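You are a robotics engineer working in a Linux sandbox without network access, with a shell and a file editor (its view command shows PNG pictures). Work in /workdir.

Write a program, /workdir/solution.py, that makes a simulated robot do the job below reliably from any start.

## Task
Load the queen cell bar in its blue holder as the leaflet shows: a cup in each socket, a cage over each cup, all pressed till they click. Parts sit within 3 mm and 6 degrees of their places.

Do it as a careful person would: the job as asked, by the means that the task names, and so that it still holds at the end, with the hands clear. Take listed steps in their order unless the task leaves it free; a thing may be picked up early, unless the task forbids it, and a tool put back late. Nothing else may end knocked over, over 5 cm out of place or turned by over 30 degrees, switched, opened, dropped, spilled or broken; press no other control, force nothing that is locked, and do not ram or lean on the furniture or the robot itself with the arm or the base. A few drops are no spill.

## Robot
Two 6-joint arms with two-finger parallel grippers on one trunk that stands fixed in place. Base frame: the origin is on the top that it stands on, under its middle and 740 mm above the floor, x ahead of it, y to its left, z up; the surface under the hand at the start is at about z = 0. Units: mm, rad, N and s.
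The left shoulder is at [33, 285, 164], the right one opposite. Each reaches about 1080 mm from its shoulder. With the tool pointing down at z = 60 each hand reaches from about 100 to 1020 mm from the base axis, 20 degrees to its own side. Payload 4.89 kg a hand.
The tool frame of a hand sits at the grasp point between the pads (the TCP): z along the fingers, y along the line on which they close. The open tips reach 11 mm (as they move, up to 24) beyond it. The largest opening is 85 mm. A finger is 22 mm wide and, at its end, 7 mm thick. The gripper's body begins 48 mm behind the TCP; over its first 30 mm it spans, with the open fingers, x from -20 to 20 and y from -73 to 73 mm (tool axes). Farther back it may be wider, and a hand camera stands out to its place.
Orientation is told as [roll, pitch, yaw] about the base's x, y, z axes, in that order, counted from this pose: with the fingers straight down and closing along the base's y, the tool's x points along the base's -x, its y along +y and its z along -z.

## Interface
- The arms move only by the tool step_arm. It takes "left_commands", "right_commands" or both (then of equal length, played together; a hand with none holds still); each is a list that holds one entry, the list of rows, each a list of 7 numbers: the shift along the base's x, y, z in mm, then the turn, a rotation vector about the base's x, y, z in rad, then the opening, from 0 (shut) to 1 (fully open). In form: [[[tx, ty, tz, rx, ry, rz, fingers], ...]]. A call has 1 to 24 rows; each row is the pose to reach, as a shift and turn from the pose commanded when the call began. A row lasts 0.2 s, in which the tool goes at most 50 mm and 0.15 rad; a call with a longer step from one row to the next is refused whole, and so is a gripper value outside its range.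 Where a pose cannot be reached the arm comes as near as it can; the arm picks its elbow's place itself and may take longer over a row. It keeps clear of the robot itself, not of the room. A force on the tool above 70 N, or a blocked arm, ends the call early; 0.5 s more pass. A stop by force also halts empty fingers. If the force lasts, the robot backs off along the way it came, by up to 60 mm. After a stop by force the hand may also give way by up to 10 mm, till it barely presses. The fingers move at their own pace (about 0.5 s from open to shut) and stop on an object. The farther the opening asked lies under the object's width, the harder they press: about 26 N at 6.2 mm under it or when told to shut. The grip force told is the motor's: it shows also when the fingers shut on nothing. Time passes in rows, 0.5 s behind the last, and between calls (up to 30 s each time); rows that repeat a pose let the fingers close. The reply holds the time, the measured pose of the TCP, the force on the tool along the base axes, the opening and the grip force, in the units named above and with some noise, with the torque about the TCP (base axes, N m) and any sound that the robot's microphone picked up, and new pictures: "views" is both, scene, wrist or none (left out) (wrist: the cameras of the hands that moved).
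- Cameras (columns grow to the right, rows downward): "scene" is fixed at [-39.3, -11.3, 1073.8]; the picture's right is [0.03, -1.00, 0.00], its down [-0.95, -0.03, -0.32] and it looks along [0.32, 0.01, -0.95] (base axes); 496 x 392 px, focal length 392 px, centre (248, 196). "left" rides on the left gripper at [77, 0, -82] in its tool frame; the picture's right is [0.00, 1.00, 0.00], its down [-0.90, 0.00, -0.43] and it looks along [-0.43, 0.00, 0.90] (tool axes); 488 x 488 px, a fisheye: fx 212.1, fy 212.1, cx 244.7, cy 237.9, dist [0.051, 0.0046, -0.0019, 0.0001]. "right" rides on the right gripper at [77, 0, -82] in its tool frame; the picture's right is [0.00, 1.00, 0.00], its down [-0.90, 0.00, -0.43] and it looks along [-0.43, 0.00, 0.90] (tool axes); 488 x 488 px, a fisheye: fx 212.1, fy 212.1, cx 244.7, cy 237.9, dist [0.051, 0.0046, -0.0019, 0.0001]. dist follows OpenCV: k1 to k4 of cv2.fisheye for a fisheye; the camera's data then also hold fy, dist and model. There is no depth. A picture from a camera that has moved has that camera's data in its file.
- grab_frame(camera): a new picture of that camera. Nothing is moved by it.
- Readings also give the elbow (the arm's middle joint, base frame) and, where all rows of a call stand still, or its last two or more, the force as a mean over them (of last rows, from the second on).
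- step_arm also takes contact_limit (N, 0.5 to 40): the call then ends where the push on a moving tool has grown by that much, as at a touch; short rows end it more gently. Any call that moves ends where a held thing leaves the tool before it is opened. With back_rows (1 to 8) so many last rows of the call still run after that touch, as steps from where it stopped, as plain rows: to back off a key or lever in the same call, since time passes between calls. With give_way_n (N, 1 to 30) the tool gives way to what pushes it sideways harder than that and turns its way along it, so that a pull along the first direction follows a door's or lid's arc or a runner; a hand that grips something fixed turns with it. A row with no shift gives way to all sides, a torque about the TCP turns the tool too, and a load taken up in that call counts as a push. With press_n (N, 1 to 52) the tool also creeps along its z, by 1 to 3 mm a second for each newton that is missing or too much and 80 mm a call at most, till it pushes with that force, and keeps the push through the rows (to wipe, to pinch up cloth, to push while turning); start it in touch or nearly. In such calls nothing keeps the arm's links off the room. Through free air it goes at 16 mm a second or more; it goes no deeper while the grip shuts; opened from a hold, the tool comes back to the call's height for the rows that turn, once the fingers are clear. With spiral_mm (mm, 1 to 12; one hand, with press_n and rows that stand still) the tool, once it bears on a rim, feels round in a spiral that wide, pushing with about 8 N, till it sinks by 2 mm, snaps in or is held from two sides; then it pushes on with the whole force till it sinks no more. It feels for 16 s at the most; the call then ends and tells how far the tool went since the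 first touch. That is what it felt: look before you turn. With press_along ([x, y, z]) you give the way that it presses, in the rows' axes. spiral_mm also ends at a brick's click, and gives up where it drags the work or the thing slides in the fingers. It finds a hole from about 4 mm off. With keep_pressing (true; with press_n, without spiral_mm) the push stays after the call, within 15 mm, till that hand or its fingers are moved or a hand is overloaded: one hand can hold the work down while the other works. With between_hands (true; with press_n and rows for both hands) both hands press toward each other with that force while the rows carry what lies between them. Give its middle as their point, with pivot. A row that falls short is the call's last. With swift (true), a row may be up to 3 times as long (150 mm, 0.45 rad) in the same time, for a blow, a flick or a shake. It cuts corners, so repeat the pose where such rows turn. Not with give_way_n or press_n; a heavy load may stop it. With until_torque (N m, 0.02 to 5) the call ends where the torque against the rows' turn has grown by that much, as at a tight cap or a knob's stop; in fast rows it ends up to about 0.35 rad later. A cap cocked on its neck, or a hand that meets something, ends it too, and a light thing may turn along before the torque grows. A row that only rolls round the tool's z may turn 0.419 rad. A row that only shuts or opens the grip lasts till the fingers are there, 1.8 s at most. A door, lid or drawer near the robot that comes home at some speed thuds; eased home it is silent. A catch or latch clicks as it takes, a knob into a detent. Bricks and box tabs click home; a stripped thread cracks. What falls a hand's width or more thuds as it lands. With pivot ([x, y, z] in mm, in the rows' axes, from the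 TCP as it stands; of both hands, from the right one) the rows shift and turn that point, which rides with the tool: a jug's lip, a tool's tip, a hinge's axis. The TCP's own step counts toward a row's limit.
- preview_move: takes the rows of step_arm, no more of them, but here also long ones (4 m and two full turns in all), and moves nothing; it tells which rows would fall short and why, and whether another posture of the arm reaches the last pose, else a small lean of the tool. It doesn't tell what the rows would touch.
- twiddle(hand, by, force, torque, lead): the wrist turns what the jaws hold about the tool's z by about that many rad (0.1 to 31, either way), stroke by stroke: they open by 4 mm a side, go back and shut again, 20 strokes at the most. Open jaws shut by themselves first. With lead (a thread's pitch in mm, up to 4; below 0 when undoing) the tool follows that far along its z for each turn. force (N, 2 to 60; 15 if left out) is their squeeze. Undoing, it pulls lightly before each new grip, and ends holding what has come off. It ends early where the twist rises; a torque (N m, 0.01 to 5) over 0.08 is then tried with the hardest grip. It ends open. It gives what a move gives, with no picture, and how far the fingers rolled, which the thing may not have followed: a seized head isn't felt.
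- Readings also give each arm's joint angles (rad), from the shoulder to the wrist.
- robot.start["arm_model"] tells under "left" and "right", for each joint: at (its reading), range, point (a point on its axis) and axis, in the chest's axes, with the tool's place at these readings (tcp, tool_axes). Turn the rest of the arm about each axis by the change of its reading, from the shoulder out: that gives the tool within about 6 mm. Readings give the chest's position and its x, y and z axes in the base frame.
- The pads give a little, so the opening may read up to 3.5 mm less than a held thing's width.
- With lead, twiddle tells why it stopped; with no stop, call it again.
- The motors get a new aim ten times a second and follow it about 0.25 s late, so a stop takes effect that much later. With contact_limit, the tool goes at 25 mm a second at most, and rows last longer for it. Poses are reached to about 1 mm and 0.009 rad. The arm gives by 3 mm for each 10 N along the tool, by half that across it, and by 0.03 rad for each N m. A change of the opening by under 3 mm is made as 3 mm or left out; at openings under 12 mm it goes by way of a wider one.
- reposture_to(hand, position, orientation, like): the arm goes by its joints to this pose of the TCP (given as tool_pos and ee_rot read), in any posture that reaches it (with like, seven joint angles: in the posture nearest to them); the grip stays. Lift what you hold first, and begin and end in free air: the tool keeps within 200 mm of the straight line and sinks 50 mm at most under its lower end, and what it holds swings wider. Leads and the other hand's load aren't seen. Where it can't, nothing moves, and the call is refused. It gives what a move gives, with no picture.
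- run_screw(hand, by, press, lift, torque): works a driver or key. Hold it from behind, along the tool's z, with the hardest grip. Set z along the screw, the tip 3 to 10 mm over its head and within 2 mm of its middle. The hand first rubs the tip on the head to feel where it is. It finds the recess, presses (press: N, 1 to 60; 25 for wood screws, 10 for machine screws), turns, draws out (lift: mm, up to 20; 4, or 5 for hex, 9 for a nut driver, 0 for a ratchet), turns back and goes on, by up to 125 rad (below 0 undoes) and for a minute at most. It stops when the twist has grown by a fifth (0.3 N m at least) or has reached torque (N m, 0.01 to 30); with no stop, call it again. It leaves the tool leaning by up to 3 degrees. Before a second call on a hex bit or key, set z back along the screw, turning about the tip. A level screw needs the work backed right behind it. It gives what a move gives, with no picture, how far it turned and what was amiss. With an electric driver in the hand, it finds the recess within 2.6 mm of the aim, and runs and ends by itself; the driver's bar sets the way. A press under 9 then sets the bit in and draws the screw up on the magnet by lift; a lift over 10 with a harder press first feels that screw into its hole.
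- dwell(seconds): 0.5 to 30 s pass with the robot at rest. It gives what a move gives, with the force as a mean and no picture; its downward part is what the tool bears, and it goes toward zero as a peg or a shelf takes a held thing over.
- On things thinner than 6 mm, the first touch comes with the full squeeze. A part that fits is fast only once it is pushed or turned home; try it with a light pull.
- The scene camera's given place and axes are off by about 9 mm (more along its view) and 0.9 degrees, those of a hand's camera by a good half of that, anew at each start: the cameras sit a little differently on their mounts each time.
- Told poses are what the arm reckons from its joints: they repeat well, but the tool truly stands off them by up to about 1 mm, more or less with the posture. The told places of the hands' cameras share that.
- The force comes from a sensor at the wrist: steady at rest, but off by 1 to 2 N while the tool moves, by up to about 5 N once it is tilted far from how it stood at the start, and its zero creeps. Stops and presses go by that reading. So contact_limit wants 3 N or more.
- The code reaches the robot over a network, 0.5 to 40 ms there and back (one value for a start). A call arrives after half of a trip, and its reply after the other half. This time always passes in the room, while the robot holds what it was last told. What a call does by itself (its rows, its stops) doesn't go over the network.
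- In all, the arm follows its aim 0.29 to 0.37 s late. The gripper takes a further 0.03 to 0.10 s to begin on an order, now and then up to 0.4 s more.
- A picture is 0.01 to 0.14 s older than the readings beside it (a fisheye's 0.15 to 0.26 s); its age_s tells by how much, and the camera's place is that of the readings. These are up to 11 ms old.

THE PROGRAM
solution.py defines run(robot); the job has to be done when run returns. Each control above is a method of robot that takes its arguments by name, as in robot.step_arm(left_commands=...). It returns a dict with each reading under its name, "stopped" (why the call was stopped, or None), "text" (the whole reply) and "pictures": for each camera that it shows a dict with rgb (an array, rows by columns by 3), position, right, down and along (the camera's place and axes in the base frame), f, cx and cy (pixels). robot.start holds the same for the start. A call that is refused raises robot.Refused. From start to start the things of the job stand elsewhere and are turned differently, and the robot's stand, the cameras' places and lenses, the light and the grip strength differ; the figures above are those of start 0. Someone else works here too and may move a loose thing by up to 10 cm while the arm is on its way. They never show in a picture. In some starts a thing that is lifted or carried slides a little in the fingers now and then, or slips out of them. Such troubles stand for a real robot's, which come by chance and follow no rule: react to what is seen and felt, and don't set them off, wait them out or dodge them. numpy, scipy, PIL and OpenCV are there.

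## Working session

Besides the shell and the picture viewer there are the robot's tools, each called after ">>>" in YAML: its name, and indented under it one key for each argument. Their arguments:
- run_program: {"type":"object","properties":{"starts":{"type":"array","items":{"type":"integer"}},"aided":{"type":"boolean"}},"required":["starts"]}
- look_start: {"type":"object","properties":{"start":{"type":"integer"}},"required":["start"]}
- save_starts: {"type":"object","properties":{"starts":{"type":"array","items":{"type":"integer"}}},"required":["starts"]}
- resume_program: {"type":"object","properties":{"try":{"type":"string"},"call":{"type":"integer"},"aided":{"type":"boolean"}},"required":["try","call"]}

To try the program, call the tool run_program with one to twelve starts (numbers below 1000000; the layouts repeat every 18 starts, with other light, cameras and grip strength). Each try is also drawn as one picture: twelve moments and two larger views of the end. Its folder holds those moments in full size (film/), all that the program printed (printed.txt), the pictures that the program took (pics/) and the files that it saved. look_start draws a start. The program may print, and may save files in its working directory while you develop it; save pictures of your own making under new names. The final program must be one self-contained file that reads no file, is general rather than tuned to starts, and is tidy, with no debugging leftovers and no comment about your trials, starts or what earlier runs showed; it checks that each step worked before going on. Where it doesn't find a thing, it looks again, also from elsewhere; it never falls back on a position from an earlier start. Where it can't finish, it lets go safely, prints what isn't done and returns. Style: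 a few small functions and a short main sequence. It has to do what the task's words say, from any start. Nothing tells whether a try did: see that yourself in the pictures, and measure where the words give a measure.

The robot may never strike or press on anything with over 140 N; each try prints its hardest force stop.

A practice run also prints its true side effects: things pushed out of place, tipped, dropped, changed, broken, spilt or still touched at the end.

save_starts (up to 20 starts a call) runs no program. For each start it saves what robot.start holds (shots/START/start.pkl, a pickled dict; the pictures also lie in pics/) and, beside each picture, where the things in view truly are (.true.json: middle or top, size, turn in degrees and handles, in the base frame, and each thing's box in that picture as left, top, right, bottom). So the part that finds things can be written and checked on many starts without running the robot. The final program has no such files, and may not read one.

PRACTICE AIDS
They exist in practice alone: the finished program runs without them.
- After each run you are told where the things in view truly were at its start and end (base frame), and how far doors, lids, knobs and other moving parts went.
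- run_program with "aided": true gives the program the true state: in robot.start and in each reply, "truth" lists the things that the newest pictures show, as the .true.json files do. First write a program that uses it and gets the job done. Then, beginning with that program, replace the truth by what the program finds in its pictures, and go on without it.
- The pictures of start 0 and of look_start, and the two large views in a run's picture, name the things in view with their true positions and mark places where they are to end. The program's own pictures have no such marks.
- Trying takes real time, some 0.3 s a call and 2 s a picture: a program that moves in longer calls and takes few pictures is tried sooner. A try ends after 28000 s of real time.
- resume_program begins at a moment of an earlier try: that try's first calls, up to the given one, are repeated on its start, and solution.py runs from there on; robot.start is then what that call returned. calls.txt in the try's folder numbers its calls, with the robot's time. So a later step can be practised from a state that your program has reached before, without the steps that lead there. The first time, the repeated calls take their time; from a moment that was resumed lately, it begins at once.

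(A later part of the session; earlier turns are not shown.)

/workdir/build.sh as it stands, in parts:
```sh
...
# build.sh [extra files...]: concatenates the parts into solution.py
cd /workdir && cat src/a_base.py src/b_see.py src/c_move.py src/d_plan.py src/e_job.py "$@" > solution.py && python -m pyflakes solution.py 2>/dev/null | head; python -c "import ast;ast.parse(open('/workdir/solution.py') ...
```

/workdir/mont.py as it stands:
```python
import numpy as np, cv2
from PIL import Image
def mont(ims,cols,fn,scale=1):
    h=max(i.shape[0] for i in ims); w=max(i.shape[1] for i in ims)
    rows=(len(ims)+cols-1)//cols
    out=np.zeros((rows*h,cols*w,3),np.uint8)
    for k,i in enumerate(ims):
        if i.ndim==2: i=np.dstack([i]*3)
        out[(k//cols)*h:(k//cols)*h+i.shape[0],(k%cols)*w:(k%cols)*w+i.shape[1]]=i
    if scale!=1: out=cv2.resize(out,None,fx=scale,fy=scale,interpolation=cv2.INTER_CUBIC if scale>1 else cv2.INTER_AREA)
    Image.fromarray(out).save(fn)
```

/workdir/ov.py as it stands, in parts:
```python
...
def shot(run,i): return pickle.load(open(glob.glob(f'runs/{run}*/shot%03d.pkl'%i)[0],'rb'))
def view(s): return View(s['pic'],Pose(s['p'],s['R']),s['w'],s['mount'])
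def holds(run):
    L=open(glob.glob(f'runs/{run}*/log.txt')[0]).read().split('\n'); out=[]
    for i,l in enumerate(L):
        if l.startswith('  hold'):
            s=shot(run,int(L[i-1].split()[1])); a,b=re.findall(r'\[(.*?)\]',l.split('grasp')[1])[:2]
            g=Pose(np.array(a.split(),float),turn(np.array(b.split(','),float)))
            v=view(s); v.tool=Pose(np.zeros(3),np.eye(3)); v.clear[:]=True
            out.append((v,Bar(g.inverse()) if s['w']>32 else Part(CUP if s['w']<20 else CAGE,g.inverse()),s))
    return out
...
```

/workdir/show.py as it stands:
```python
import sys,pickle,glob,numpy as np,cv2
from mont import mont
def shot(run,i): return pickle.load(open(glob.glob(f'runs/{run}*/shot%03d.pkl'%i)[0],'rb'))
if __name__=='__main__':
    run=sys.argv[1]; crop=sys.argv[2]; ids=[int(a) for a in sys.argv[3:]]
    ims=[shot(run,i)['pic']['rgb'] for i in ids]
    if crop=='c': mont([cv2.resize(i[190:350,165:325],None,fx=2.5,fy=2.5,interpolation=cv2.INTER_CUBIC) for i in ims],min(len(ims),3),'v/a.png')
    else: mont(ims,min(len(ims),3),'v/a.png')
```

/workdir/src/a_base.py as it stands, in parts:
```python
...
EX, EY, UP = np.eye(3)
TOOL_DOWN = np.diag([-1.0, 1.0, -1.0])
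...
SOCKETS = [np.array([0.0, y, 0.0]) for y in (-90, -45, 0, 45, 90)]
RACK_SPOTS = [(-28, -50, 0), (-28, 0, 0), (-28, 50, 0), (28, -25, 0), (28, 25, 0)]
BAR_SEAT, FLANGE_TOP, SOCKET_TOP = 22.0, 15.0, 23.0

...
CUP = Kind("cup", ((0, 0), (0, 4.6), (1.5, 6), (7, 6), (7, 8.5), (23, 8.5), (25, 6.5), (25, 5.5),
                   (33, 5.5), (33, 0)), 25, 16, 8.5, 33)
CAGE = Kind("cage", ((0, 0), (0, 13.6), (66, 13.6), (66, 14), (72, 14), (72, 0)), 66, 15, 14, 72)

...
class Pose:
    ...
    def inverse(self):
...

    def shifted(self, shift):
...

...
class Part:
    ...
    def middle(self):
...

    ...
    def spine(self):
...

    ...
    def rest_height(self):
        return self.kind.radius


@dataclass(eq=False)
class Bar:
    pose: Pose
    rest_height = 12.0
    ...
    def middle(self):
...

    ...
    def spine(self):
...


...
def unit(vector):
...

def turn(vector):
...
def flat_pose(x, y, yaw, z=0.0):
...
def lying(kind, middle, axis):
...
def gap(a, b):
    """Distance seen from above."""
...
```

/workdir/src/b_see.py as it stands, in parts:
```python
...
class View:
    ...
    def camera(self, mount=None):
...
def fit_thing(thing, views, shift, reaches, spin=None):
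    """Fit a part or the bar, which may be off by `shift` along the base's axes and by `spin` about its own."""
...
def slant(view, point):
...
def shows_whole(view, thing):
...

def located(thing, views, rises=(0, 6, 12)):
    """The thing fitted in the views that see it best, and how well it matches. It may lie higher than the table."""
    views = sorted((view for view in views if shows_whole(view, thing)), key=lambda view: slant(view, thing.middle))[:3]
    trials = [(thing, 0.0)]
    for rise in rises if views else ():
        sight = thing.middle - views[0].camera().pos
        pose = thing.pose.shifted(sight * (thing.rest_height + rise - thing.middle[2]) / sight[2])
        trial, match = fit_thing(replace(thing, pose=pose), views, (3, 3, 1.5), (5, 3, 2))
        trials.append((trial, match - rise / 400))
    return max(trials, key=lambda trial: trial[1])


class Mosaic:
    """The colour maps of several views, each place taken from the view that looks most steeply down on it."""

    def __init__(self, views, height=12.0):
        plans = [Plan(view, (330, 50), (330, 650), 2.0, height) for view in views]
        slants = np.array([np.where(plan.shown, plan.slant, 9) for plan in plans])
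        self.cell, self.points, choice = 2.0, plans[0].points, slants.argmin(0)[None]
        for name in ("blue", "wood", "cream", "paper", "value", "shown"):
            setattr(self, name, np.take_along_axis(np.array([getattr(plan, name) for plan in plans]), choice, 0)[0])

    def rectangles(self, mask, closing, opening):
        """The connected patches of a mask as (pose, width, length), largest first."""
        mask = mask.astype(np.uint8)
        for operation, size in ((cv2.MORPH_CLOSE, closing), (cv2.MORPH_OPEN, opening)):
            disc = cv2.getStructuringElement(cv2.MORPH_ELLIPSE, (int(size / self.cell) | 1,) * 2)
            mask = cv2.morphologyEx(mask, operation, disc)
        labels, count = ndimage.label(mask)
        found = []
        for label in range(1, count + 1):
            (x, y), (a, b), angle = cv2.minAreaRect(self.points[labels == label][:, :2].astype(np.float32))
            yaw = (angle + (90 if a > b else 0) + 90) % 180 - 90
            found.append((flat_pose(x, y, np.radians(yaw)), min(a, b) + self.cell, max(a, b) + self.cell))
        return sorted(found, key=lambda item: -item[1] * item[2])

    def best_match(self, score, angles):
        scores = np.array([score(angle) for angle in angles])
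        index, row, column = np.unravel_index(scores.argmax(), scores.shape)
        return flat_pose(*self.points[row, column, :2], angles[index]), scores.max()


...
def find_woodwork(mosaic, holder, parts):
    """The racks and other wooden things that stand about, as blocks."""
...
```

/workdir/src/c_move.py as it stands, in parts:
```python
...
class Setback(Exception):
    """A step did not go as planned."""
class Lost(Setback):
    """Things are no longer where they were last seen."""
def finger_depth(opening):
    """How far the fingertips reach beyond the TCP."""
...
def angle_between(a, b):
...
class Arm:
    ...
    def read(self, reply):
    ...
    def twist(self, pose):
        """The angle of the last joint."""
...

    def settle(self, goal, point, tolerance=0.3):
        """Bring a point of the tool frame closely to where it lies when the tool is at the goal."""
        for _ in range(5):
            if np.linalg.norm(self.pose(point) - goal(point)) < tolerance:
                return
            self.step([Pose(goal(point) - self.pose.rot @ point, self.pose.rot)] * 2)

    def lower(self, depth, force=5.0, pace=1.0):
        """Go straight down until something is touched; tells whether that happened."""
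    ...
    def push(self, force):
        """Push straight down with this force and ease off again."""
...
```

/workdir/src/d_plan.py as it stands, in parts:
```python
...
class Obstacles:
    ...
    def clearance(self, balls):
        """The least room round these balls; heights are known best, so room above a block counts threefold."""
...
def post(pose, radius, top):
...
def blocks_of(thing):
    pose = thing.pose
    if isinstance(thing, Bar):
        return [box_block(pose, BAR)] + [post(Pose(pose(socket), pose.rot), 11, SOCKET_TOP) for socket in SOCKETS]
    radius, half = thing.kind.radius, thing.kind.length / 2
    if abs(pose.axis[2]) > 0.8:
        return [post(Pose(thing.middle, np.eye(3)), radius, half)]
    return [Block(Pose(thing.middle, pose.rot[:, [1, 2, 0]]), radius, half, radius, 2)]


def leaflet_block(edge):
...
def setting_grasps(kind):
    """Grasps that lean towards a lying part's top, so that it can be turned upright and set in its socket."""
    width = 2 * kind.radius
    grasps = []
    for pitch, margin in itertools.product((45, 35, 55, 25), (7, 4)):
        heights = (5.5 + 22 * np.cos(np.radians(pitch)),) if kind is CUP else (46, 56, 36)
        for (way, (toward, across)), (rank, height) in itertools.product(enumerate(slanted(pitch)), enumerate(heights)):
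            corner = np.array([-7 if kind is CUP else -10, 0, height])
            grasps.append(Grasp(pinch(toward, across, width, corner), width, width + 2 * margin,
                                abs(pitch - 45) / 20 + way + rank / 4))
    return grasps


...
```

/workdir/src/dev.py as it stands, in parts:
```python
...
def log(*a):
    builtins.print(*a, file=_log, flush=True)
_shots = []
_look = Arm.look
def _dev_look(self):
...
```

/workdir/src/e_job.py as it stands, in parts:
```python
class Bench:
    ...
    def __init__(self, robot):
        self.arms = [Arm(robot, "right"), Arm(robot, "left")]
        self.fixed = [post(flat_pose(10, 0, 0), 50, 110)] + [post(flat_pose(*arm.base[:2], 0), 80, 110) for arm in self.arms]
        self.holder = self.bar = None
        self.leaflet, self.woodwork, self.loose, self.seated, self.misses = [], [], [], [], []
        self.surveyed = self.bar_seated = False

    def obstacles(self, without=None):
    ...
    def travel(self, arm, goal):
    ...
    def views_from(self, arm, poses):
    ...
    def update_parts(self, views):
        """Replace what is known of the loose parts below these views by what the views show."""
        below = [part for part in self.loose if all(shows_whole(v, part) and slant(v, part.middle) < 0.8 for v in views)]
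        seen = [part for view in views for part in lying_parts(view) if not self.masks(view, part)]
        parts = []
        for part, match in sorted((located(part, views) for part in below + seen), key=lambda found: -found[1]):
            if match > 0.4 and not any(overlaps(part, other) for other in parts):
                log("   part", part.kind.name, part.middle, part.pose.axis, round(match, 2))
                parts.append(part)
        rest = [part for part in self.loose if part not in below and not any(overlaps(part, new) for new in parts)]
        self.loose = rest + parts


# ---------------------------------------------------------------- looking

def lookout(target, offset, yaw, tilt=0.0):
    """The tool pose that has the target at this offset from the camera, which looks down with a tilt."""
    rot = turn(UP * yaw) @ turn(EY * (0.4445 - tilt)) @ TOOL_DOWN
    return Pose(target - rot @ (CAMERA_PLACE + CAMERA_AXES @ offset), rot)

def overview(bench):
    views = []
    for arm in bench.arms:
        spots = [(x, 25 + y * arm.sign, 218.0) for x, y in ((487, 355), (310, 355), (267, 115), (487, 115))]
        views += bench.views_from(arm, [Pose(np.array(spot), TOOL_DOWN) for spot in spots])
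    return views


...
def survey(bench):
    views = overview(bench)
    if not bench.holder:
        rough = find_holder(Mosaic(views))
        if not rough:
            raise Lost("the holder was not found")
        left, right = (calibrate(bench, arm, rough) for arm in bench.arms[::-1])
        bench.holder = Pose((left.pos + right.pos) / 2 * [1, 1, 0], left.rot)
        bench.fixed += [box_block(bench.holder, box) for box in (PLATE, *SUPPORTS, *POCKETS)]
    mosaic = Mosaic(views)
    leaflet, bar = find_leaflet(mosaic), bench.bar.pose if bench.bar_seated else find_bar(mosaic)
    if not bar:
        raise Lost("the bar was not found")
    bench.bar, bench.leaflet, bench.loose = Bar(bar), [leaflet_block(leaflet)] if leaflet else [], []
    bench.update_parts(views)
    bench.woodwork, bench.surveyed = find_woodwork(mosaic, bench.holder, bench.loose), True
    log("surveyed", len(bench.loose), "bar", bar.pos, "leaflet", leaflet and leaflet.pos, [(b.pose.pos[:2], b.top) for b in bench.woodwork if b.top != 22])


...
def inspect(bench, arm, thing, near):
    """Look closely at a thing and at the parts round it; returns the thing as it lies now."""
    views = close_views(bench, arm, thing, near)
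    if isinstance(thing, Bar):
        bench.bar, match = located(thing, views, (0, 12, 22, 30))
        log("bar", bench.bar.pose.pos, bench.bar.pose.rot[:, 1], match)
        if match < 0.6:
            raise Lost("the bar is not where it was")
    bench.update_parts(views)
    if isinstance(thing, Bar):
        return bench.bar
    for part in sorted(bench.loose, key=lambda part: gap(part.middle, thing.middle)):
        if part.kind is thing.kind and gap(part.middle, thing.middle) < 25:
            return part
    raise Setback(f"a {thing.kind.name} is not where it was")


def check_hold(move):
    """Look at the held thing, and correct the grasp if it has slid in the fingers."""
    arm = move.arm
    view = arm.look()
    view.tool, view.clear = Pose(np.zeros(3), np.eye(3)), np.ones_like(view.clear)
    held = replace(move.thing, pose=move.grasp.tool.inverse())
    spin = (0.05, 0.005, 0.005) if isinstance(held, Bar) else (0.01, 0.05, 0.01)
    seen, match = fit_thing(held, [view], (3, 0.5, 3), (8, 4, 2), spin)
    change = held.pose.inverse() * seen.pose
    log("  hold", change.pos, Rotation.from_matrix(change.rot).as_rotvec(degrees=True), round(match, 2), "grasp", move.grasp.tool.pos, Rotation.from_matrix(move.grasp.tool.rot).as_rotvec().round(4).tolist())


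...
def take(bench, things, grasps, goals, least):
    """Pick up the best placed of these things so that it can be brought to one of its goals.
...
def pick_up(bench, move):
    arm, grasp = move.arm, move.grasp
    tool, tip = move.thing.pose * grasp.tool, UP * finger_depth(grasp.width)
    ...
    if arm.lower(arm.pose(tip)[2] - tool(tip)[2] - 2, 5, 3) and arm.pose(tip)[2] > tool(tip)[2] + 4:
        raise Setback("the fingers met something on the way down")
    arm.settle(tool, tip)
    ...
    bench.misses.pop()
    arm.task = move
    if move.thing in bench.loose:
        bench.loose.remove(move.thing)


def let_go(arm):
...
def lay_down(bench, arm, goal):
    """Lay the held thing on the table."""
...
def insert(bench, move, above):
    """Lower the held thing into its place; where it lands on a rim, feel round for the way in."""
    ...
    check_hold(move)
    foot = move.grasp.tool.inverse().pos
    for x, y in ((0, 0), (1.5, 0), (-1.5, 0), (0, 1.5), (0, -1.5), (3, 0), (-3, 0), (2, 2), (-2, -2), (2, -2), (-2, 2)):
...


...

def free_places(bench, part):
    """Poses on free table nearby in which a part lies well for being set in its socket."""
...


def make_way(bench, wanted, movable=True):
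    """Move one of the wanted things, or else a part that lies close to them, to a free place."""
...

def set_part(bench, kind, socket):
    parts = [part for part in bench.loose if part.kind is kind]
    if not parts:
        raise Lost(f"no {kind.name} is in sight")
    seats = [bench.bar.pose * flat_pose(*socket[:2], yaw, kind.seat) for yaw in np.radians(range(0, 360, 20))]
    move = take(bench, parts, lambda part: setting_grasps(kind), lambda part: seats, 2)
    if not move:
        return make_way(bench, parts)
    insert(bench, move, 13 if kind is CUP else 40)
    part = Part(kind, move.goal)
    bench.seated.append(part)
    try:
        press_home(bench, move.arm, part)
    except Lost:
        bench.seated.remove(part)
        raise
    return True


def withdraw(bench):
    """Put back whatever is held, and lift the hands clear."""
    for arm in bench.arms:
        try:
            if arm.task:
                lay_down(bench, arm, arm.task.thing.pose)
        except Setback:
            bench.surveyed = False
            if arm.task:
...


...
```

```bash
cd /workdir && python - <<'E'
s=open('src/d_plan.py').read()
s=s.replace("post(Pose(pose(socket), pose.rot), 11, SOCKET_TOP) for","post(Pose(pose(socket), pose.rot), 11, SOCKET_TOP - 3) for")
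s=s.replace("abs(pitch - 45) / 20 + way + rank / 4","abs(pitch - 40) / 20 + way / 2 + rank / 4").replace("itertools.product((45, 35, 55, 25), (7, 4))","itertools.product((40, 32, 48, 55, 25), (7, 4))")
s=s.replace("heights = (5.5 + 22","heights = (6 + 22")
open('src/d_plan.py','w').write(s)

s=open('src/c_move.py').read()
s=s.replace('''tolerance=0.3):''','''tolerance=0.4):''').replace('''        for _ in range(5):
            if np.linalg.norm(self.pose(point) - goal(point)) < tolerance:''','''        for _ in range(4):
            log("     settle", _, self.pose(point) - goal(point), round(angle_between(self.pose, goal), 3))
            if np.linalg.norm(self.pose(point) - goal(point)) < tolerance:''')
open('src/c_move.py','w').write(s)

s=open('src/e_job.py').read()
s=s.replace('''        self.surveyed = self.bar_seated = False
''','''        self.surveys, self.surveyed, self.bar_seated = 0, False, False
''')
s=s.replace('''        self.loose = rest + parts
''','''        self.loose = rest + parts
        self.loose = rest + [levelled(part, views) if self.on_table(part) else part for part in parts]

    def on_table(self, part):
        """Whether a part lies on the table alone, leaning on nothing."""
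        beneath = np.column_stack([part.spine[:, :2], np.zeros((5, 2))])
        return self.obstacles(part).clearance(beneath) > 4 or part.spine[:, 2].max() < part.kind.radius + 4
''')
s=s.replace('''        views += bench.views_from(arm, [Pose(np.array(spot), TOOL_DOWN) for spot in spots])
''','''        views += bench.views_from(arm, [Pose(np.array(spot), turn(UP * yaw) @ TOOL_DOWN) for spot in spots])
''').replace('''def overview(bench):
    views = []
''','''def overview(bench):
    """Views of the whole table; each time they are taken with the cameras turned another way."""
    views, yaw = [], (0, 0.9, -0.9)[bench.surveys % 3]
    bench.surveys += 1
''')
s=s.replace('''    bench.bar, bench.leaflet, bench.loose = Bar(bar), [leaflet_block(leaflet)] if leaflet else [], []
    bench.update_parts(views)
''','''    bench.bar, bench.leaflet, bench.loose = Bar(bar), [leaflet_block(leaflet)] if leaflet else bench.leaflet, []
    bench.woodwork = find_woodwork(mosaic, bench.holder, [])
    bench.update_parts(views)
''')
s=s.replace('''    raise Setback(f"a {thing.kind.name} is not where it was")''','''    raise Lost(f"a {thing.kind.name} is not where it was")''')
s=s.replace('''raise Setback("the fingers met something on the way down")''','''raise Lost("the fingers met something on the way down")''')
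s=s.replace('''    arm.task = move
''','''    arm.task, arm.clicked = move, False
''')
a=s.index('    foot = move.grasp.tool.inverse().pos'); b=s.index('def free_places')
s=s[:a]+'''    foot, centre, offsets, lowest = move.grasp.tool.inverse().pos, np.zeros(3), [(0, 0)], np.inf
    while offsets:
        spot = centre + [*offsets.pop(0), 0]
        arm.settle(move.goal * Pose(spot + UP * above, np.eye(3)) * move.grasp.tool, foot)
        arm.lower(above + 2, 8, 1.5)
        height = arm.pose(foot)[2] - move.goal.pos[2]
        log("  down", spot[:2], move.goal.inverse()(arm.pose(foot)), arm.force)
        if height < 3.5:
            return let_go(arm)
        if height < lowest - 3:
            centre, offsets, lowest = spot, list(FEELING), height
        above = height + 3
        arm.move(arm.pose.shifted(UP * 3))
    raise Setback("it would not go in")


def press_home(bench, arm, part):
    """Press a part that stands in its place till it clicks. Returns how far it stands proud: 0 once it is home,
    below 0 if it is not there."""
    top, tip = part.spine[-1], UP * finger_depth(0)
    above = Pose(top + tip + UP * 14, TOOL_DOWN)
    above = Pose(above.pos, above.rot @ turn(UP * (np.clip(arm.twist(arm.pose), -2, 2) - arm.twist(above))))
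    arm.opening = 0.0
    bench.travel(arm, above)
    arm.settle(above, tip, 0.8)
    for force in (24, 34, 45, None):
        arm.lower(arm.pose(tip)[2] - top[2] + 4, 4)
        proud = arm.pose(tip)[2] - top[2]
        log("  top", arm.pose(tip) - top, arm.clicked)
        if -2 < proud < 1.5 and arm.clicked or not force and -2 < proud < 0.3:
            proud = 0
        if not force or proud == 0 or not -2 < proud < 11:
            break
        arm.push(force if proud < 3 else 10)
    arm.move(above)
    return proud


'''+s[b:]
a=s.index('def set_part'); b=s.index('def withdraw')
s=s[:a]+'''def set_part(bench, kind, socket):
    seats = [bench.bar.pose * flat_pose(*socket[:2], yaw, kind.seat) for yaw in np.radians(range(0, 360, 20))]
    parts, seated = [part for part in bench.loose if part.kind is kind], Part(kind, seats[0])
    if len(parts) + sum(part.kind is kind for part in bench.seated) < len(SOCKETS):
        arm = min(bench.arms, key=lambda arm: gap(arm.pose.pos, seated.middle))
        arm.clicked = False
        if press_home(bench, arm, seated) == 0:
            bench.seated.append(seated)
            return True
    if not parts:
        raise Lost(f"no {kind.name} is in sight")
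    move = take(bench, parts, lambda part: setting_grasps(kind) if part.level else [], lambda part: seats, 2)
    if not move:
        return make_way(bench, parts)
    insert(bench, move, 13 if kind is CUP else 40)
    bench.seated.append(seated)
    proud = press_home(bench, move.arm, seated)
    if proud == 0:
        return True
    bench.seated.pop()
    if proud > 0:
        pick_up(bench, replace(move, thing=Part(kind, move.goal.shifted(UP * proud))))
        lay_down(bench, move.arm, move.thing.pose)
    raise Lost(f"the {kind.name} did not click home")


'''+s[b:]
s=s.replace('''    log("  hold", change.pos,''','''    for t in bench_truth(arm):
        if gap(t["centre"], arm.pose(held.middle)) < 20 and abs(t["centre"][2] - arm.pose(held.middle)[2]) < 15 and (isinstance(held, Bar) or held.kind.name in t["name"]):
            log("  true", held.pose.inverse()(arm.pose.inverse()(t["centre"])) - held.pose.inverse()(held.middle), t["tilt"])
    log("  hold", change.pos,''').replace("Rotation.from_matrix(change.rot)","Rotation.from_matrix(change.rot)").replace("log(\"  hold\", change.pos,","log(\"  hold\", held.pose.inverse()(seen.middle) - held.pose.inverse()(held.middle),")
open('src/e_job.py','w').write(s)

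s=open('src/a_base.py').read()
s=s.replace('''        return self.kind.radius
''','''        return self.kind.radius

    @property
    def level(self):
        return abs(self.spine[:, 2] - self.kind.radius).max() < 1.2
''').replace("BAR_SEAT, FLANGE_TOP","FEELING = ((1.4, 0), (-1.4, 0), (0, 1.4), (0, -1.4), (2.8, 0), (-2.8, 0), (1.7, 1.7), (-1.7, -1.7), (1.7, -1.7), (-1.7, 1.7))\nBAR_SEAT, FLANGE_TOP")
s=s.replace("(72, 0)), 66, 15, 14, 72)","(72, 0)), 66, 15, 13.75, 72)")
open('src/a_base.py','w').write(s)

s=open('src/b_see.py').read()
a=s.index('def located'); b=s.index('class Mosaic')
s=s[:a]+'''def best_views(thing, views):
    return sorted((view for view in views if shows_whole(view, thing)), key=lambda view: slant(view, thing.middle))[:3]


def lowered(thing, view, height):
    """The thing moved along the line of sight until its middle is at this height."""
    sight = thing.middle - view.camera().pos
    return replace(thing, pose=thing.pose.shifted(sight * (height - thing.middle[2]) / sight[2]))


def located(thing, views, rises=(0, 6, 12)):
    """The thing fitted in the views that see it best, and how well it matches. It may lie higher than the table."""
    views, trials = best_views(thing, views), [(thing, 0.0)]
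    for rise in rises if views else ():
        trial, match = fit_thing(lowered(thing, views[0], thing.rest_height + rise), views, (3, 3, 1.5), (5, 3, 2))
        trials.append((trial, match - rise / 400))
    return max(trials, key=lambda trial: trial[1])


def levelled(part, views):
    """The part fitted as lying flat on the table."""
    views = best_views(part, views) or views[:1]
    flat = lying(part.kind, lowered(part, views[0], part.kind.radius).middle, unit(part.pose.axis * [1, 1, 0]))
    return fit_thing(flat, views, (2, 2, 0.01), (3, 2), (0.05, 1e-4, 1e-4))[0]


'''+s[b:]
open('src/b_see.py','w').write(s)
s=open('src/dev.py').read()
s=s.replace("_shots = []","_shots = []\ndef bench_truth(arm): return arm.robot.last_truth or []")
open('src/dev.py','w').write(s)
s=open('ov.py').read()
s=s.replace("s=shot(run,int(L[i-1].split()[1]));","s=shot(run,int([k for k in L[:i] if k.startswith('  shot')][-1].split()[1]));").replace("exec(","log=lambda *a:0\nexec(")
open('ov.py','w').write(s)
E
cat > lg.sh <<'E'
#!/bin/sh
# short form of a run's log
grep -v "shot\|   part\|contact_limit\|at grasp\|gripped\|settle\|press_n" runs/$1/log.txt | sed 's/ grasp \[.*//; s/  */ /g' | cut -c1-${2:-170}
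E
./build.sh src/dev.py
```

```text
1260 solution.py
```

>>> run_program:
  starts: [8,0,12,15,17,9]
  aided: true

```text
start 8: the program ran to its end; ended at 893 s after 624 calls; force stops 0; side effects: none; picture: runs/012_start8/film.png
truly, at the start (base frame, mm): cell bar middle [199.0, 84.0, 12.0], turned -96.0 degrees; queen cell cup middle [356.0, 158.0, 9.0], turned -46.0 degrees; roller cage middle [204.0, -192.0, 14.0], turned -160.0 degrees; queen cell cup middle [117.0, 81.0, 9.0], turned 143.0 degrees; roller cage middle [111.0, -26.0, 14.0], turned 153.0 degrees; queen cell cup middle [416.0, 326.0, 9.0], turned -151.0 degrees; roller cage middle [381.0, -348.0, 14.0], turned -140.0 degrees; queen cell cup middle [127.0, 174.0, 9.0], turned -163.0 degrees; roller cage middle [385.0, -208.0, 14.0], turned 15.0 degrees; queen cell cup middle [402.0, 382.0, 9.0], turned -178.0 degrees; roller cage middle [265.0, -164.0, 14.0], turned 116.0 degrees; cell bar leaflet middle [573.0, -60.0, 133.0], turned -88.0 degrees; cage rack middle [303.0, -262.0, 11.0], turned -74.0 degrees; cup rack middle [290.0, 305.0, 10.0], turned -90.0 degrees
truly, at the end (base frame, mm): cell bar middle [290.0, 41.0, 34.0], turned -90.0 degrees; queen cell cup middle [290.0, -4.0, 55.0], turned -29.0 degrees; roller cage middle [290.0, 41.0, 73.0], turned -8.0 degrees; queen cell cup middle [290.0, 86.0, 55.0], turned 42.0 degrees; roller cage middle [290.0, -4.0, 73.0], turned 1.0 degrees; queen cell cup middle [290.0, 41.0, 55.0], turned 22.0 degrees; roller cage middle [290.0, 86.0, 73.0], turned -90.0 degrees; queen cell cup middle [290.0, -49.0, 55.0], turned 1.0 degrees; roller cage middle [290.0, -49.0, 73.0], turned -118.0 degrees; queen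 cell cup middle [290.0, 131.0, 55.0], turned -24.0 degrees; roller cage middle [290.0, 131.0, 73.0], turned 45.0 degrees; frame bottom bar middle [320.0, 625.0, 25.0], turned -90.0 degrees; frame top bar middle [260.0, 625.0, 30.0], turned -90.0 degrees; bar rest middle [290.0, 625.0, 10.0], turned -90.0 degrees; cup rack middle [290.0, 305.0, 10.0], turned -90.0 degrees; cage rack middle [303.0, -262.0, 11.0], turned -74.0 degrees
Trying again: on a closer look there is no room for the fingers
Trying again: the cage did not click home
The cell bar is loaded.

start 0: the program ran to its end; ended at 1885 s after 4171 calls; force stops 0; side effects: none; picture: runs/012_start0/film.png
truly, at the start (base frame, mm): cell bar middle [156.0, 237.0, 12.0], turned 88.0 degrees; queen cell cup middle [326.0, 260.0, 9.0], turned -59.0 degrees; roller cage middle [209.0, 130.0, 14.0], turned -30.0 degrees; queen cell cup middle [430.0, 204.0, 9.0], turned 94.0 degrees; roller cage middle [169.0, -257.0, 14.0], turned -124.0 degrees; queen cell cup middle [300.0, 105.0, 21.0], turned -46.0 degrees; roller cage middle [167.0, 38.0, 14.0], turned -125.0 degrees; queen cell cup middle [293.0, 476.0, 9.0], turned 130.0 degrees; roller cage middle [438.0, -222.0, 14.0], turned 58.0 degrees; queen cell cup middle [415.0, 297.0, 9.0], turned -29.0 degrees; roller cage middle [173.0, -364.0, 14.0], turned -123.0 degrees; cell bar leaflet middle [579.0, 96.0, 133.0], turned -93.0 degrees; cage rack middle [272.0, -208.0, 11.0], turned -108.0 degrees; cup rack middle [340.0, 355.0, 10.0], turned -90.0 degrees
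truly, at the end (base frame, mm): cell bar middle [339.0, 90.0, 34.0], turned -90.0 degrees; queen cell cup middle [340.0, 180.0, 55.0], turned 52.0 degrees; roller cage middle [340.0, 135.0, 73.0], turned -11.0 degrees; roller cage middle [339.0, 90.0, 73.0], turned 169.0 degrees; queen cell cup middle [339.0, 0.0, 55.0], turned -72.0 degrees; roller cage middle [339.0, 0.0, 73.0], turned 0.0 degrees; roller cage middle [339.0, 45.0, 73.0], turned 0.0 degrees; roller cage middle [173.0, -364.0, 14.0], turned -123.0 degrees; cup rack middle [340.0, 356.0, 10.0], turned -90.0 degrees; frame bottom bar middle [370.0, 675.0, 25.0], turned -90.0 degrees; frame top bar middle [310.0, 675.0, 30.0], turned -90.0 degrees; bar rest middle [340.0, 675.0, 10.0], turned -90.0 degrees
Trying again: the fingers met something on the way down
Trying again: the fingers met something on the way down
Trying again: nothing can be got at
Trying again: nothing can be got at
Trying again: nothing can be got at
Trying again: nothing can be got at
Trying again: nothing can be got at
Trying again: nothing can be got at
Trying again: nothing can be got at
Trying again: nothing can be got at
Trying again: nothing can be got at
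Trying again: nothing can be got at
Trying again: nothing can be got at
Trying again: nothing can be got at
Trying again: nothing can be got at
Trying again: nothing can be got at
Trying again: nothing can be got at
Trying again: nothing can be got at
Not done: cage 5

start 12: the program ran to its end; ended at 1700 s after 1000 calls; force stops 0; side effects: none; picture: runs/012_start12/film.png
truly, at the start (base frame, mm): cell bar middle [230.0, -232.0, 12.0], turned -90.0 degrees; queen cell cup middle [260.0, 340.0, 9.0], turned 176.0 degrees; roller cage middle [226.0, 195.0, 14.0], turned 127.0 degrees; queen cell cup middle [158.0, -46.0, 9.0], turned 2.0 degrees; roller cage middle [319.0, -7.0, 26.0], turned -43.0 degrees; queen cell cup middle [188.0, 51.0, 9.0], turned 87.0 degrees; roller cage middle [304.0, -82.0, 26.0], turned 152.0 degrees; queen cell cup middle [418.0, 73.0, 9.0], turned -128.0 degrees; roller cage middle [358.0, -382.0, 14.0], turned -166.0 degrees; queen cell cup middle [364.0, 381.0, 9.0], turned 112.0 degrees; roller cage middle [414.0, -72.0, 20.0], turned 127.0 degrees; cell bar leaflet middle [616.0, -111.0, 133.0], turned -92.0 degrees; cup rack middle [340.0, 255.0, 10.0], turned -90.0 degrees
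truly, at the end (base frame, mm): cell bar middle [340.0, -10.0, 34.0], turned -90.0 degrees; roller cage middle [340.0, 35.0, 73.0], turned 140.0 degrees; queen cell cup middle [340.0, -100.0, 55.0], turned 118.0 degrees; roller cage middle [340.0, -100.0, 73.0], turned -16.0 degrees; roller cage middle [340.0, -10.0, 73.0], turned 15.0 degrees; queen cell cup middle [340.0, -55.0, 55.0], turned 121.0 degrees; roller cage middle [340.0, 80.0, 74.0], turned 177.0 degrees; queen cell cup middle [340.0, -10.0, 55.0], turned 163.0 degrees; roller cage middle [340.0, -55.0, 73.0], turned 175.0 degrees; frame bottom bar middle [370.0, 575.0, 25.0], turned -90.0 degrees; frame top bar middle [310.0, 575.0, 30.0], turned -90.0 degrees; bar rest middle [340.0, 575.0, 10.0], turned -90.0 degrees; cage rack middle [340.0, -275.0, 11.0], turned -90.0 degrees; cup rack middle [340.0, 255.0, 10.0], turned -90.0 degrees
Trying again: a cage is not where it was
Trying again: the cage did not click home
Trying again: the right arm did not get there: stopped in row 11 (right hand): the held thing left the tool; the commanded pose is now the measured one
Trying again: no cage is in sight
Trying again: no cage is in sight
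Trying again: no cage is in sight
Trying again: no cage is in sight
Trying again: no cage is in sight
Trying again: no cage is in sight
Trying again: no cage is in sight
Trying again: no cage is in sight
Trying again: no cage is in sight
Trying again: no cage is in sight
Trying again: no cage is in sight
Trying again: no cage is in sight
Trying again: no cage is in sight
Trying again: no cage is in sight
Not done: cage 5

start 15: the program ran to its end; ended at 1748 s after 1179 calls; force stops 0; side effects: none; picture: runs/012_start15/film.png
truly, at the start (base frame, mm): cell bar middle [188.0, 25.0, 12.0], turned -93.0 degrees; queen cell cup middle [374.0, 239.0, 9.0], turned 79.0 degrees; roller cage middle [176.0, -287.0, 14.0], turned -47.0 degrees; queen cell cup middle [117.0, 111.0, 9.0], turned -154.0 degrees; roller cage middle [402.0, -44.0, 14.0], turned -129.0 degrees; queen cell cup middle [296.0, 64.0, 21.0], turned 122.0 degrees; roller cage middle [328.0, 2.0, 26.0], turned 66.0 degrees; queen cell cup middle [262.0, -33.0, 21.0], turned 6.0 degrees; roller cage middle [171.0, -184.0, 14.0], turned -162.0 degrees; queen cell cup middle [149.0, 220.0, 9.0], turned 36.0 degrees; roller cage middle [415.0, -400.0, 19.0], turned 0.0 degrees; cell bar leaflet middle [555.0, 10.0, 133.0], turned -93.0 degrees; cage rack middle [356.0, -313.0, 11.0], turned -71.0 degrees; cup rack middle [290.0, 255.0, 10.0], turned -90.0 degrees
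truly, at the end (base frame, mm): cell bar middle [290.0, -10.0, 34.0], turned -90.0 degrees; roller cage middle [290.0, -55.0, 73.0], turned 1.0 degrees; roller cage middle [290.0, 35.0, 73.0], turned -168.0 degrees; roller cage middle [290.0, -10.0, 73.0], turned 69.0 degrees; queen cell cup middle [290.0, -100.0, 55.0], turned -11.0 degrees; roller cage middle [290.0, -100.0, 73.0], turned -2.0 degrees; queen cell cup middle [291.0, 80.0, 55.0], turned -9.0 degrees; roller cage middle [291.0, 80.0, 73.0], turned -9.0 degrees; frame bottom bar middle [320.0, 575.0, 25.0], turned -90.0 degrees; frame top bar middle [260.0, 575.0, 30.0], turned -90.0 degrees; bar rest middle [290.0, 575.0, 10.0], turned -90.0 degrees; cage rack middle [356.0, -313.0, 11.0], turned -71.0 degrees; cup rack middle [290.0, 255.0, 10.0], turned -90.0 degrees
Trying again: it would not go in
Trying again: it would not go in
Trying again: it would not go in
Trying again: it would not go in
Trying again: it would not go in
Trying again: the thing slipped out of the fingers
The cell bar is loaded.

start 17: the program ran to its end; ended at 1204 s after 733 calls; force stops 0; side effects: none; picture: runs/012_start17/film.png
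truly, at the start (base frame, mm): cell bar middle [159.0, 89.0, 12.0], turned 85.0 degrees; queen cell cup middle [442.0, 89.0, 9.0], turned 35.0 degrees; roller cage middle [311.0, -351.0, 14.0], turned -44.0 degrees; queen cell cup middle [227.0, 29.0, 9.0], turned 21.0 degrees; roller cage middle [287.0, 18.0, 24.0], turned -112.0 degrees; queen cell cup middle [288.0, 415.0, 9.0], turned 57.0 degrees; roller cage middle [315.0, -298.0, 19.0], turned -47.0 degrees; queen cell cup middle [228.0, 338.0, 9.0], turned -71.0 degrees; roller cage middle [239.0, -65.0, 14.0], turned -62.0 degrees; queen cell cup middle [321.0, -43.0, 21.0], turned 157.0 degrees; roller cage middle [434.0, -111.0, 14.0], turned 173.0 degrees; cell bar leaflet middle [607.0, 142.0, 133.0], turned -87.0 degrees
truly, at the end (base frame, mm): cell bar middle [340.0, 40.0, 34.0], turned 90.0 degrees; roller cage middle [340.0, 130.0, 73.0], turned 49.0 degrees; roller cage middle [340.0, -50.0, 73.0], turned -48.0 degrees; roller cage middle [340.0, 85.0, 73.0], turned 12.0 degrees; roller cage middle [340.0, 40.0, 73.0], turned -155.0 degrees; queen cell cup middle [340.0, -50.0, 55.0], turned -9.0 degrees; roller cage middle [340.0, -5.0, 73.0], turned -161.0 degrees; frame bottom bar middle [370.0, 625.0, 25.0], turned -90.0 degrees; frame top bar middle [310.0, 625.0, 30.0], turned -90.0 degrees; bar rest middle [340.0, 625.0, 10.0], turned -90.0 degrees; cup rack middle [340.0, 305.0, 10.0], turned -90.0 degrees; cage rack middle [252.0, -249.0, 11.0], turned -108.0 degrees; cell bar leaflet middle [607.0, 142.0, 133.0], turned -87.0 degrees
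Trying again: the fingers did not close on the thing
Trying again: on a closer look there is no room for the fingers
Trying again: it would not go in
Trying again: the thing slipped out of the fingers
Trying again: the cage did not click home
The cell bar is loaded.

start 9: the program ran to its end; ended at 1181 s after 704 calls; force stops 0; side effects: none; picture: runs/012_start9/film.png
truly, at the start (base frame, mm): cell bar middle [400.0, 179.0, 12.0], turned 97.0 degrees; queen cell cup middle [378.0, 330.0, 9.0], turned 96.0 degrees; roller cage middle [212.0, -182.0, 14.0], turned 104.0 degrees; queen cell cup middle [149.0, 58.0, 9.0], turned -149.0 degrees; roller cage middle [373.0, -36.0, 14.0], turned -77.0 degrees; queen cell cup middle [149.0, 259.0, 9.0], turned 163.0 degrees; roller cage middle [415.0, -188.0, 14.0], turned 79.0 degrees; queen cell cup middle [209.0, 324.0, 9.0], turned -74.0 degrees; roller cage middle [260.0, 9.0, 26.0], turned -157.0 degrees; queen cell cup middle [124.0, 112.0, 9.0], turned 119.0 degrees; roller cage middle [269.0, -71.0, 26.0], turned -1.0 degrees; cell bar leaflet middle [560.0, -27.0, 133.0], turned -90.0 degrees; cup rack middle [290.0, 255.0, 10.0], turned -90.0 degrees
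truly, at the end (base frame, mm): cell bar middle [291.0, -10.0, 34.0], turned 90.0 degrees; queen cell cup middle [291.0, -100.0, 55.0], turned 138.0 degrees; roller cage middle [291.0, 80.0, 73.0], turned -9.0 degrees; roller cage middle [291.0, 35.0, 73.0], turned 14.0 degrees; queen cell cup middle [291.0, 35.0, 55.0], turned 85.0 degrees; roller cage middle [291.0, -55.0, 73.0], turned 0.0 degrees; queen cell cup middle [291.0, 80.0, 55.0], turned 33.0 degrees; roller cage middle [291.0, -10.0, 73.0], turned 10.0 degrees; roller cage middle [291.0, -100.0, 73.0], turned -11.0 degrees; frame bottom bar middle [320.0, 575.0, 25.0], turned -90.0 degrees; frame top bar middle [260.0, 575.0, 30.0], turned -90.0 degrees; bar rest middle [290.0, 575.0, 10.0], turned -90.0 degrees; cage rack middle [279.0, -291.0, 11.0], turned -86.0 degrees; cup rack middle [291.0, 255.0, 10.0], turned -90.0 degrees
Trying again: the fingers met something on the way down
Trying again: the fingers met something on the way down
The cell bar is loaded.
```

```bash
cd /workdir
for s in 8 0 12 15 17 9; do echo == $s; ./lg.sh 012_start$s 120 | grep "true\|hold\|down\|SETB\|DONE" | awk '/true/{printf "T%s ", substr($0,6); next} /hold/{printf "H%s ", substr($0,6); next} /^ down/{split($0,a,"] \\["); n=split(a[2],b," "); printf "d%.0f ", b[n]; next} /nothing can|no cage is in/{next} {print $0}' | sed 's/\([0-9]\.[0-9]\)[0-9]/\1/g; s/\[ /[/g' | cut -c1-200; done
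```

```text
== 8
T [-0.2 -1.0 -0.2] 0 H [-0.1 -0.0 0.2] [-0.1 -0. -0.0] 0.9 d-0 DONE the bar
T [0.1 0.2 -0.3] 0 H [0.1 -0.6 -2.2 ] [0.3 0.2 -0. ] 0.6 d1 DONE cup 1
T [1.1 -0.4 0.0] 0 H [2.0 0.1 -0.5] [-0.0 -3.2 -0. ] 0.6 d1 DONE cup 2
T [0.5 0.3 -0.0] 0 H [0.1 -0.7 -1.4] [0.2 -1.4 0. ] 0.6 d1 DONE cup 3
T [0.2 0.0 -0.1] 0 H [2.6 -0.3 1.3 ] [0.1 -9.5 0.0] 0.4 d1 DONE cup 4
T [1.5 0.5 -0.5] 1 H [-1.6 0.4 -7.8] [0.0 6.0 -0. ] 0.5 d2 DONE cup 5
SETBACK on a closer look there is no room for the fingers
T [0.6 -0.1 -0.0] 1 H [-0.9 0.0 -4.0] [0.3 -2.0 0.0] 0.8 d1 DONE cage 1
T [0.6 -0.0 1.7] 0 H [-0.4 0.0 -2.6] [0.1 -3.1 0. ] 0.8 d-1 DONE cage 2
T [0.3 0.1 1.5] 0 H [1.8 0.6 -1.2] [0.8 -2.7 0.0] 0.6 d0 DONE cage 3
T [0.4 0.2 1.3] 0 H [-0.2 0.4 -2.1] [0.6 -4.0 0.0] 0.6 d-0 SETBACK the cage did not click home
T [-0.1 0. 0.9] 0 H [-0.6 -0.1 -0.2] [0.0 1.5 -0. ] 0.6 d0 DONE cage 4
T [-0.3 -0.2 0.2] 1 H [1.1 0.6 -2.9] [0.8 -3.1 0.0] 0.6 d2 DONE cage 5
== 0
T [0.5 0.0 -0.8] 1 H [0.0 0.0 0.6] [-0.2 -0.0 -0.2] 0.9 d-0 DONE the bar
T [1.4 -0.3 -0.6] 0 H [0.8 -0.2 -1.1 ] [0.1 -4.6 0.0] 0.4 d2 DONE cup 1
T [-0.6 -0.4 0.3] 0 H [0.3 -0.9 -1.3] [0.1 -2.8 0. ] 0.5 d1 DONE cup 2
T [0.7 -0.1 0.4] 0 H [-2.4 0.3 -9.3] [0.1 6.2 -0.0] 0.5 d1 DONE cup 3
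T [-0.0 -0.7 0.3] 1 H [-0.0 -0.4 -4.3] [0.1 -1.1 0. ] 0.5 d1 DONE cup 4
SETBACK the fingers met something on the way down
T [0.3 0.1 -0.0] 0 H [0.2 -0.1 0.0] [0.0 -1.9 0. ] 0.6 d2 DONE cup 5
T [-0.1 -0.3 0.3] 1 H [0.6 -0.1 -2.3] [-0.3 -2.1 -0.0] 0.6 d0 DONE cage 1
T [0.1 0.3 0.4] 0 H [0.4 -0.1 -1.8] [0.0 -1.0 0. ] 0.6 d1 DONE cage 2
T [0.3 -0.2 2.1] 1 H [-0.9 0.2 1.5] [-0.3 0.5 0. ] 0.7 d-1 SETBACK the fingers met something on the way down
DONE cage 3
T [-0.3 -0.1 0.8] 0 H [0.5 -0.1 -2.6] [-0.5 -2.3 -0.0] 0.5 d1 DONE cage 4
== 12
SETBACK a cage is not where it was
T [-0.5 -0.9 -0.5 ] 0 H [-0.3 -0.5 0.2] [-0.0 -0.0 -0. ] 0.8 d0 DONE the bar
T [0.0 0.0 0.0] 0 H [0.8 -0. 0.0] [0.0 -0.3 0. ] 0.9 d1 DONE cup 1
T [-0.6 0.1 -0.1] 1 H [0.7 -0. 0.3] [-0.0 -1.0 -0. ] 0.8 d1 DONE cup 2
T [-0.7 -0.0 -1.1] 1 H [-0.1 -0.1 -0.4] [-0.0 0.0 -0. ] 0.9 d2 DONE cup 3
T [-0.0 0.5 -0.3] 1 H [-1.3 0.1 -4.8] [0.0 -3.0 0. ] 0.5 d1 DONE cup 4
T [-0.3 -0.0 -0.7] 1 H [0.3 0.0 0.1] [0.0 -0.2 -0. ] 0.9 d2 DONE cup 5
T [-0.9 -0.2 0.6 ] 0 H [0.0 -0.3 -1.9] [-0.8 -1.6 -0.0] 0.6 d1 DONE cage 1
T [-0.5 -0.4 1. ] 0 H [0.2 -0.1 -1.7] [-0.4 -1.3 -0.0] 0.5 d-0 DONE cage 2
T [-0.3 -0.0 1.7] 0 H [0.0 -0.1 -1.1] [-0.6 -1.4 -0.0] 0.5 d-1 DONE cage 3
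T [-0.6 0.3 2.2] 0 H [-1.6 -0.2 1.2] [0.0 0.0 0. ] 0.5 d-1 DONE cage 4
T [0.2 0.5 2.0] 1 H [-2.1 -0.4 1.1] [0.4 0.8 -0. ] 0.7 d-1 SETBACK the cage did not click home
T [-0.7 0.5 1.3] 1 H [-3.4 -0.4 0.7] [0.2 1.1 -0. ] 0.7 d-0 SETBACK the right arm did not get there: stopped in row 11 (right hand): the held thing left the tool; the commanded pos
== 15
T [0.2 -0.7 -2.0] 0 H [-0.0 0.5 -0.2] [-0.0 -0.0 -0.0] 0.9 d1 DONE the bar
T [0.4 -0.2 0.4] 1 H [-0.4 -0.2 -6.5] [0.1 -0.6 0. ] 0.4 d1 DONE cup 1
T [0.3 -1.0 -0.1] 1 H [-0.7 -0.0 -7.6] [-0. -2.0 -0. ] 0.3 d2 DONE cup 2
T [0.1 -0.7 0.4] 0 H [-0.2 -0.2 -6.0] [-0.0 -1.3 -0. ] 0.2 d2 DONE cup 3
T [-0.4 -0.1 -0.4] 0 H [-1.1 0.1 0.2] [0.0 -1.2 0. ] 0.8 d14 d15 d8 d16 d8 d15 d8 d15 d8 d16 d8 d8 d8 SETBACK it would not go in
T [2.6 0.3 0.6] 0 H [1.7 0.1 0.8] [0.0 -0.9 0. ] 0.8 d7 d7 d14 d7 d7 d7 d15 d7 d16 d8 d18 SETBACK it would not go in
T [-0.1 0.3 -0.4] 0 H [-0.5 0.1 0.2] [-0.0 -1.5 -0. ] 0.8 d15 d6 d8 d15 d18 d8 d8 d18 d8 d19 d20 d21 SETBACK it would not go in
T [0.5 0.7 0.3] 1 H [-0.3 0.1 0.9] [-0.2 -1.4 -0. ] 0.9 d15 d17 d19 d19 d20 d21 d23 d23 d25 d25 d26 SETBACK it would not go in
T [0.2 0.3 -0.4 ] 0 H [-0.0 0.0 0.5] [-0.0 -1.7 -0. ] 0.9 d14 d6 d7 d15 d18 d20 d20 d22 d22 d24 d24 d23 SETBACK it would not go in
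SETBACK the thing slipped out of the fingers
T [-0.1 -0.5 0.2] 1 H [0.0 0.3 -2.3 ] [0.0 -6.1 0. ] 0.6 d1 DONE cup 4
T [-0.1 0.2 -0.1] 0 H [-1.5 -0.0 -6.0] [-0.0 -3.6 -0. ] 0.3 d2 DONE cup 5
T [-1.0 -0.5 0.5] 0 H [-1.1 -0.1 -4.0] [-0.2 -3.2 -0.0] 0.8 d0 DONE cage 1
T [-1.5 -0.5 1.2] 0 H [-0.0 -0.4 -1.6] [-1.2 -2.7 -0.0] 0.6 d0 DONE cage 2
T [-0.8 -0.7 0.8] 0 H [-1.2 0.2 -2.6] [-0.4 -2.5 -0.0] 0.5 d0 DONE cage 3
T [-1.2 -0.2 3.0] 0 H [0.2 -0.1 -1.7] [0.0 -3.9 0. ] 0.6 d-1 DONE cage 4
T [5.5 -0.4 6.4] 2 H [1.2 0.5 3.7] [0.3 4.7 -0.0] 0.9 d28 d27 d20 d20 d1 DONE cage 5
== 17
SETBACK the fingers did not close on the thing
SETBACK on a closer look there is no room for the fingers
T [0.7 -0.9 -1.3] 0 H [0.5 -0.4 0.0] [0.0 0.0 0.0] 0.9 d1 DONE the bar
T [0.7 0.2 -2.3] 0 H [0.2 -0.2 -7.1] [0.1 0.0 0. ] 0.4 d4 d4 d4 d4 d4 d5 d5 d7 d11 d11 d4 SETBACK it would not go in
T [0.3 0.6 0.2] 0 H [-1.2 0.1 -8.4] [-0.0 0.6 0. ] 0.3 d0 DONE cup 1
T [-0.3 0.2 0.5] 0 H [-0.3 -0.4 0.5 ] [0.0 -0.8 0. ] 0.9 d1 DONE cup 2
T [-0.2 -0.6 -0.0] 0 H [-0.1 0.0 0.1] [0.0 -0.2 0. ] 0.9 d1 DONE cup 3
T [0.2 0.1 0.5] 0 H [-0.3 -0.4 0.3] [0.1 -0.4 0. ] 0.9 d1 DONE cup 4
T [-0.3 -0.0 -0.2] 1 H [0.2 -0.3 0.0] [0.0 -3.0 0. ] 0.7 d1 DONE cup 5
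SETBACK the thing slipped out of the fingers
T [0.1 -0.2 -0.1] 1 H [-1.5 1.2 -2.8] [1.0 2.7 -0.0] 0.6 d2 DONE cage 1
T [0.2 -0.0 0.5] 0 H [-0.5 1.0 -1.8] [0.6 0.1 -0. ] 0.6 d1 DONE cage 2
T [0.0 0.5 1.2] 0 H [-1.4 -0.5 1.3] [0.1 0.2 0. ] 0.7 d0 SETBACK the cage did not click home
T [0.1 -0.7 2.0] 2 H [-1.3 -0.2 1.3] [0.0 1.1 -0. ] 0.7 d-0 DONE cage 3
T [0.7 -0.1 2.0] 2 H [0.5 0.4 -1.0] [-0.2 -2.2 -0. ] 0.7 d3 DONE cage 4
T [0.7 -0.1 0.5] 1 H [-1.0 1.2 -1.7] [1.1 2.4 -0.0] 0.6 d0 DONE cage 5
== 9
T [0.2 -0.2 -1.2] 0 H [-0.4 -0.1 0.0] [0.2 -0.0 -0.0] 0.9 d0 DONE the bar
T [0.9 0.3 0.1] 0 H [1.3 0.3 -0.0] [-0. -0.9 -0. ] 0.7 d2 DONE cup 1
SETBACK the fingers met something on the way down
SETBACK the fingers met something on the way down
T [0.1 0.3 0.0] 0 H [0.1 0. 0.5] [0.0 -2.1 0. ] 0.8 d2 DONE cup 2
T [-0. -0.3 -0. ] 0 H [-1.1 0.2 -7.6] [-0.0 -3.5 -0. ] 0.4 d2 DONE cup 3
T [-0.2 -0.3 0.6] 0 H [0.2 -0.2 -3.6] [0.2 0.6 -0. ] 0.6 d1 DONE cup 4
T [0.2 0.1 -1.3 ] 0 H [-2.8 0.1 -8.7] [0.0 1.0 -0. ] 0.4 d2 DONE cup 5
T [-0.1 -0.2 0.1] 1 H [0.0 0. -2.4 ] [-0.3 -1.1 -0. ] 0.7 d1 DONE cage 1
T [-0.7 -0.0 2.2] 0 H [0.7 -0.2 -2.0] [-1.1 -3.4 -0.0] 0.6 d-1 DONE cage 2
T [0.3 0.1 -0.8] 1 H [0.5 -0.0 -3.2] [-0.3 -0.9 -0. ] 0.6 d2 DONE cage 3
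T [0.4 -0.0 0.8] 0 H [0.9 -0.1 -2.8] [-0.9 -2.4 -0.0] 0.6 d0 DONE cage 4
T [-0.1 0.2 2.3] 1 H [0.8 0.0 -0.8] [-1.2 -3.4 -0.0] 0.6 d-1 DONE cage 5
```

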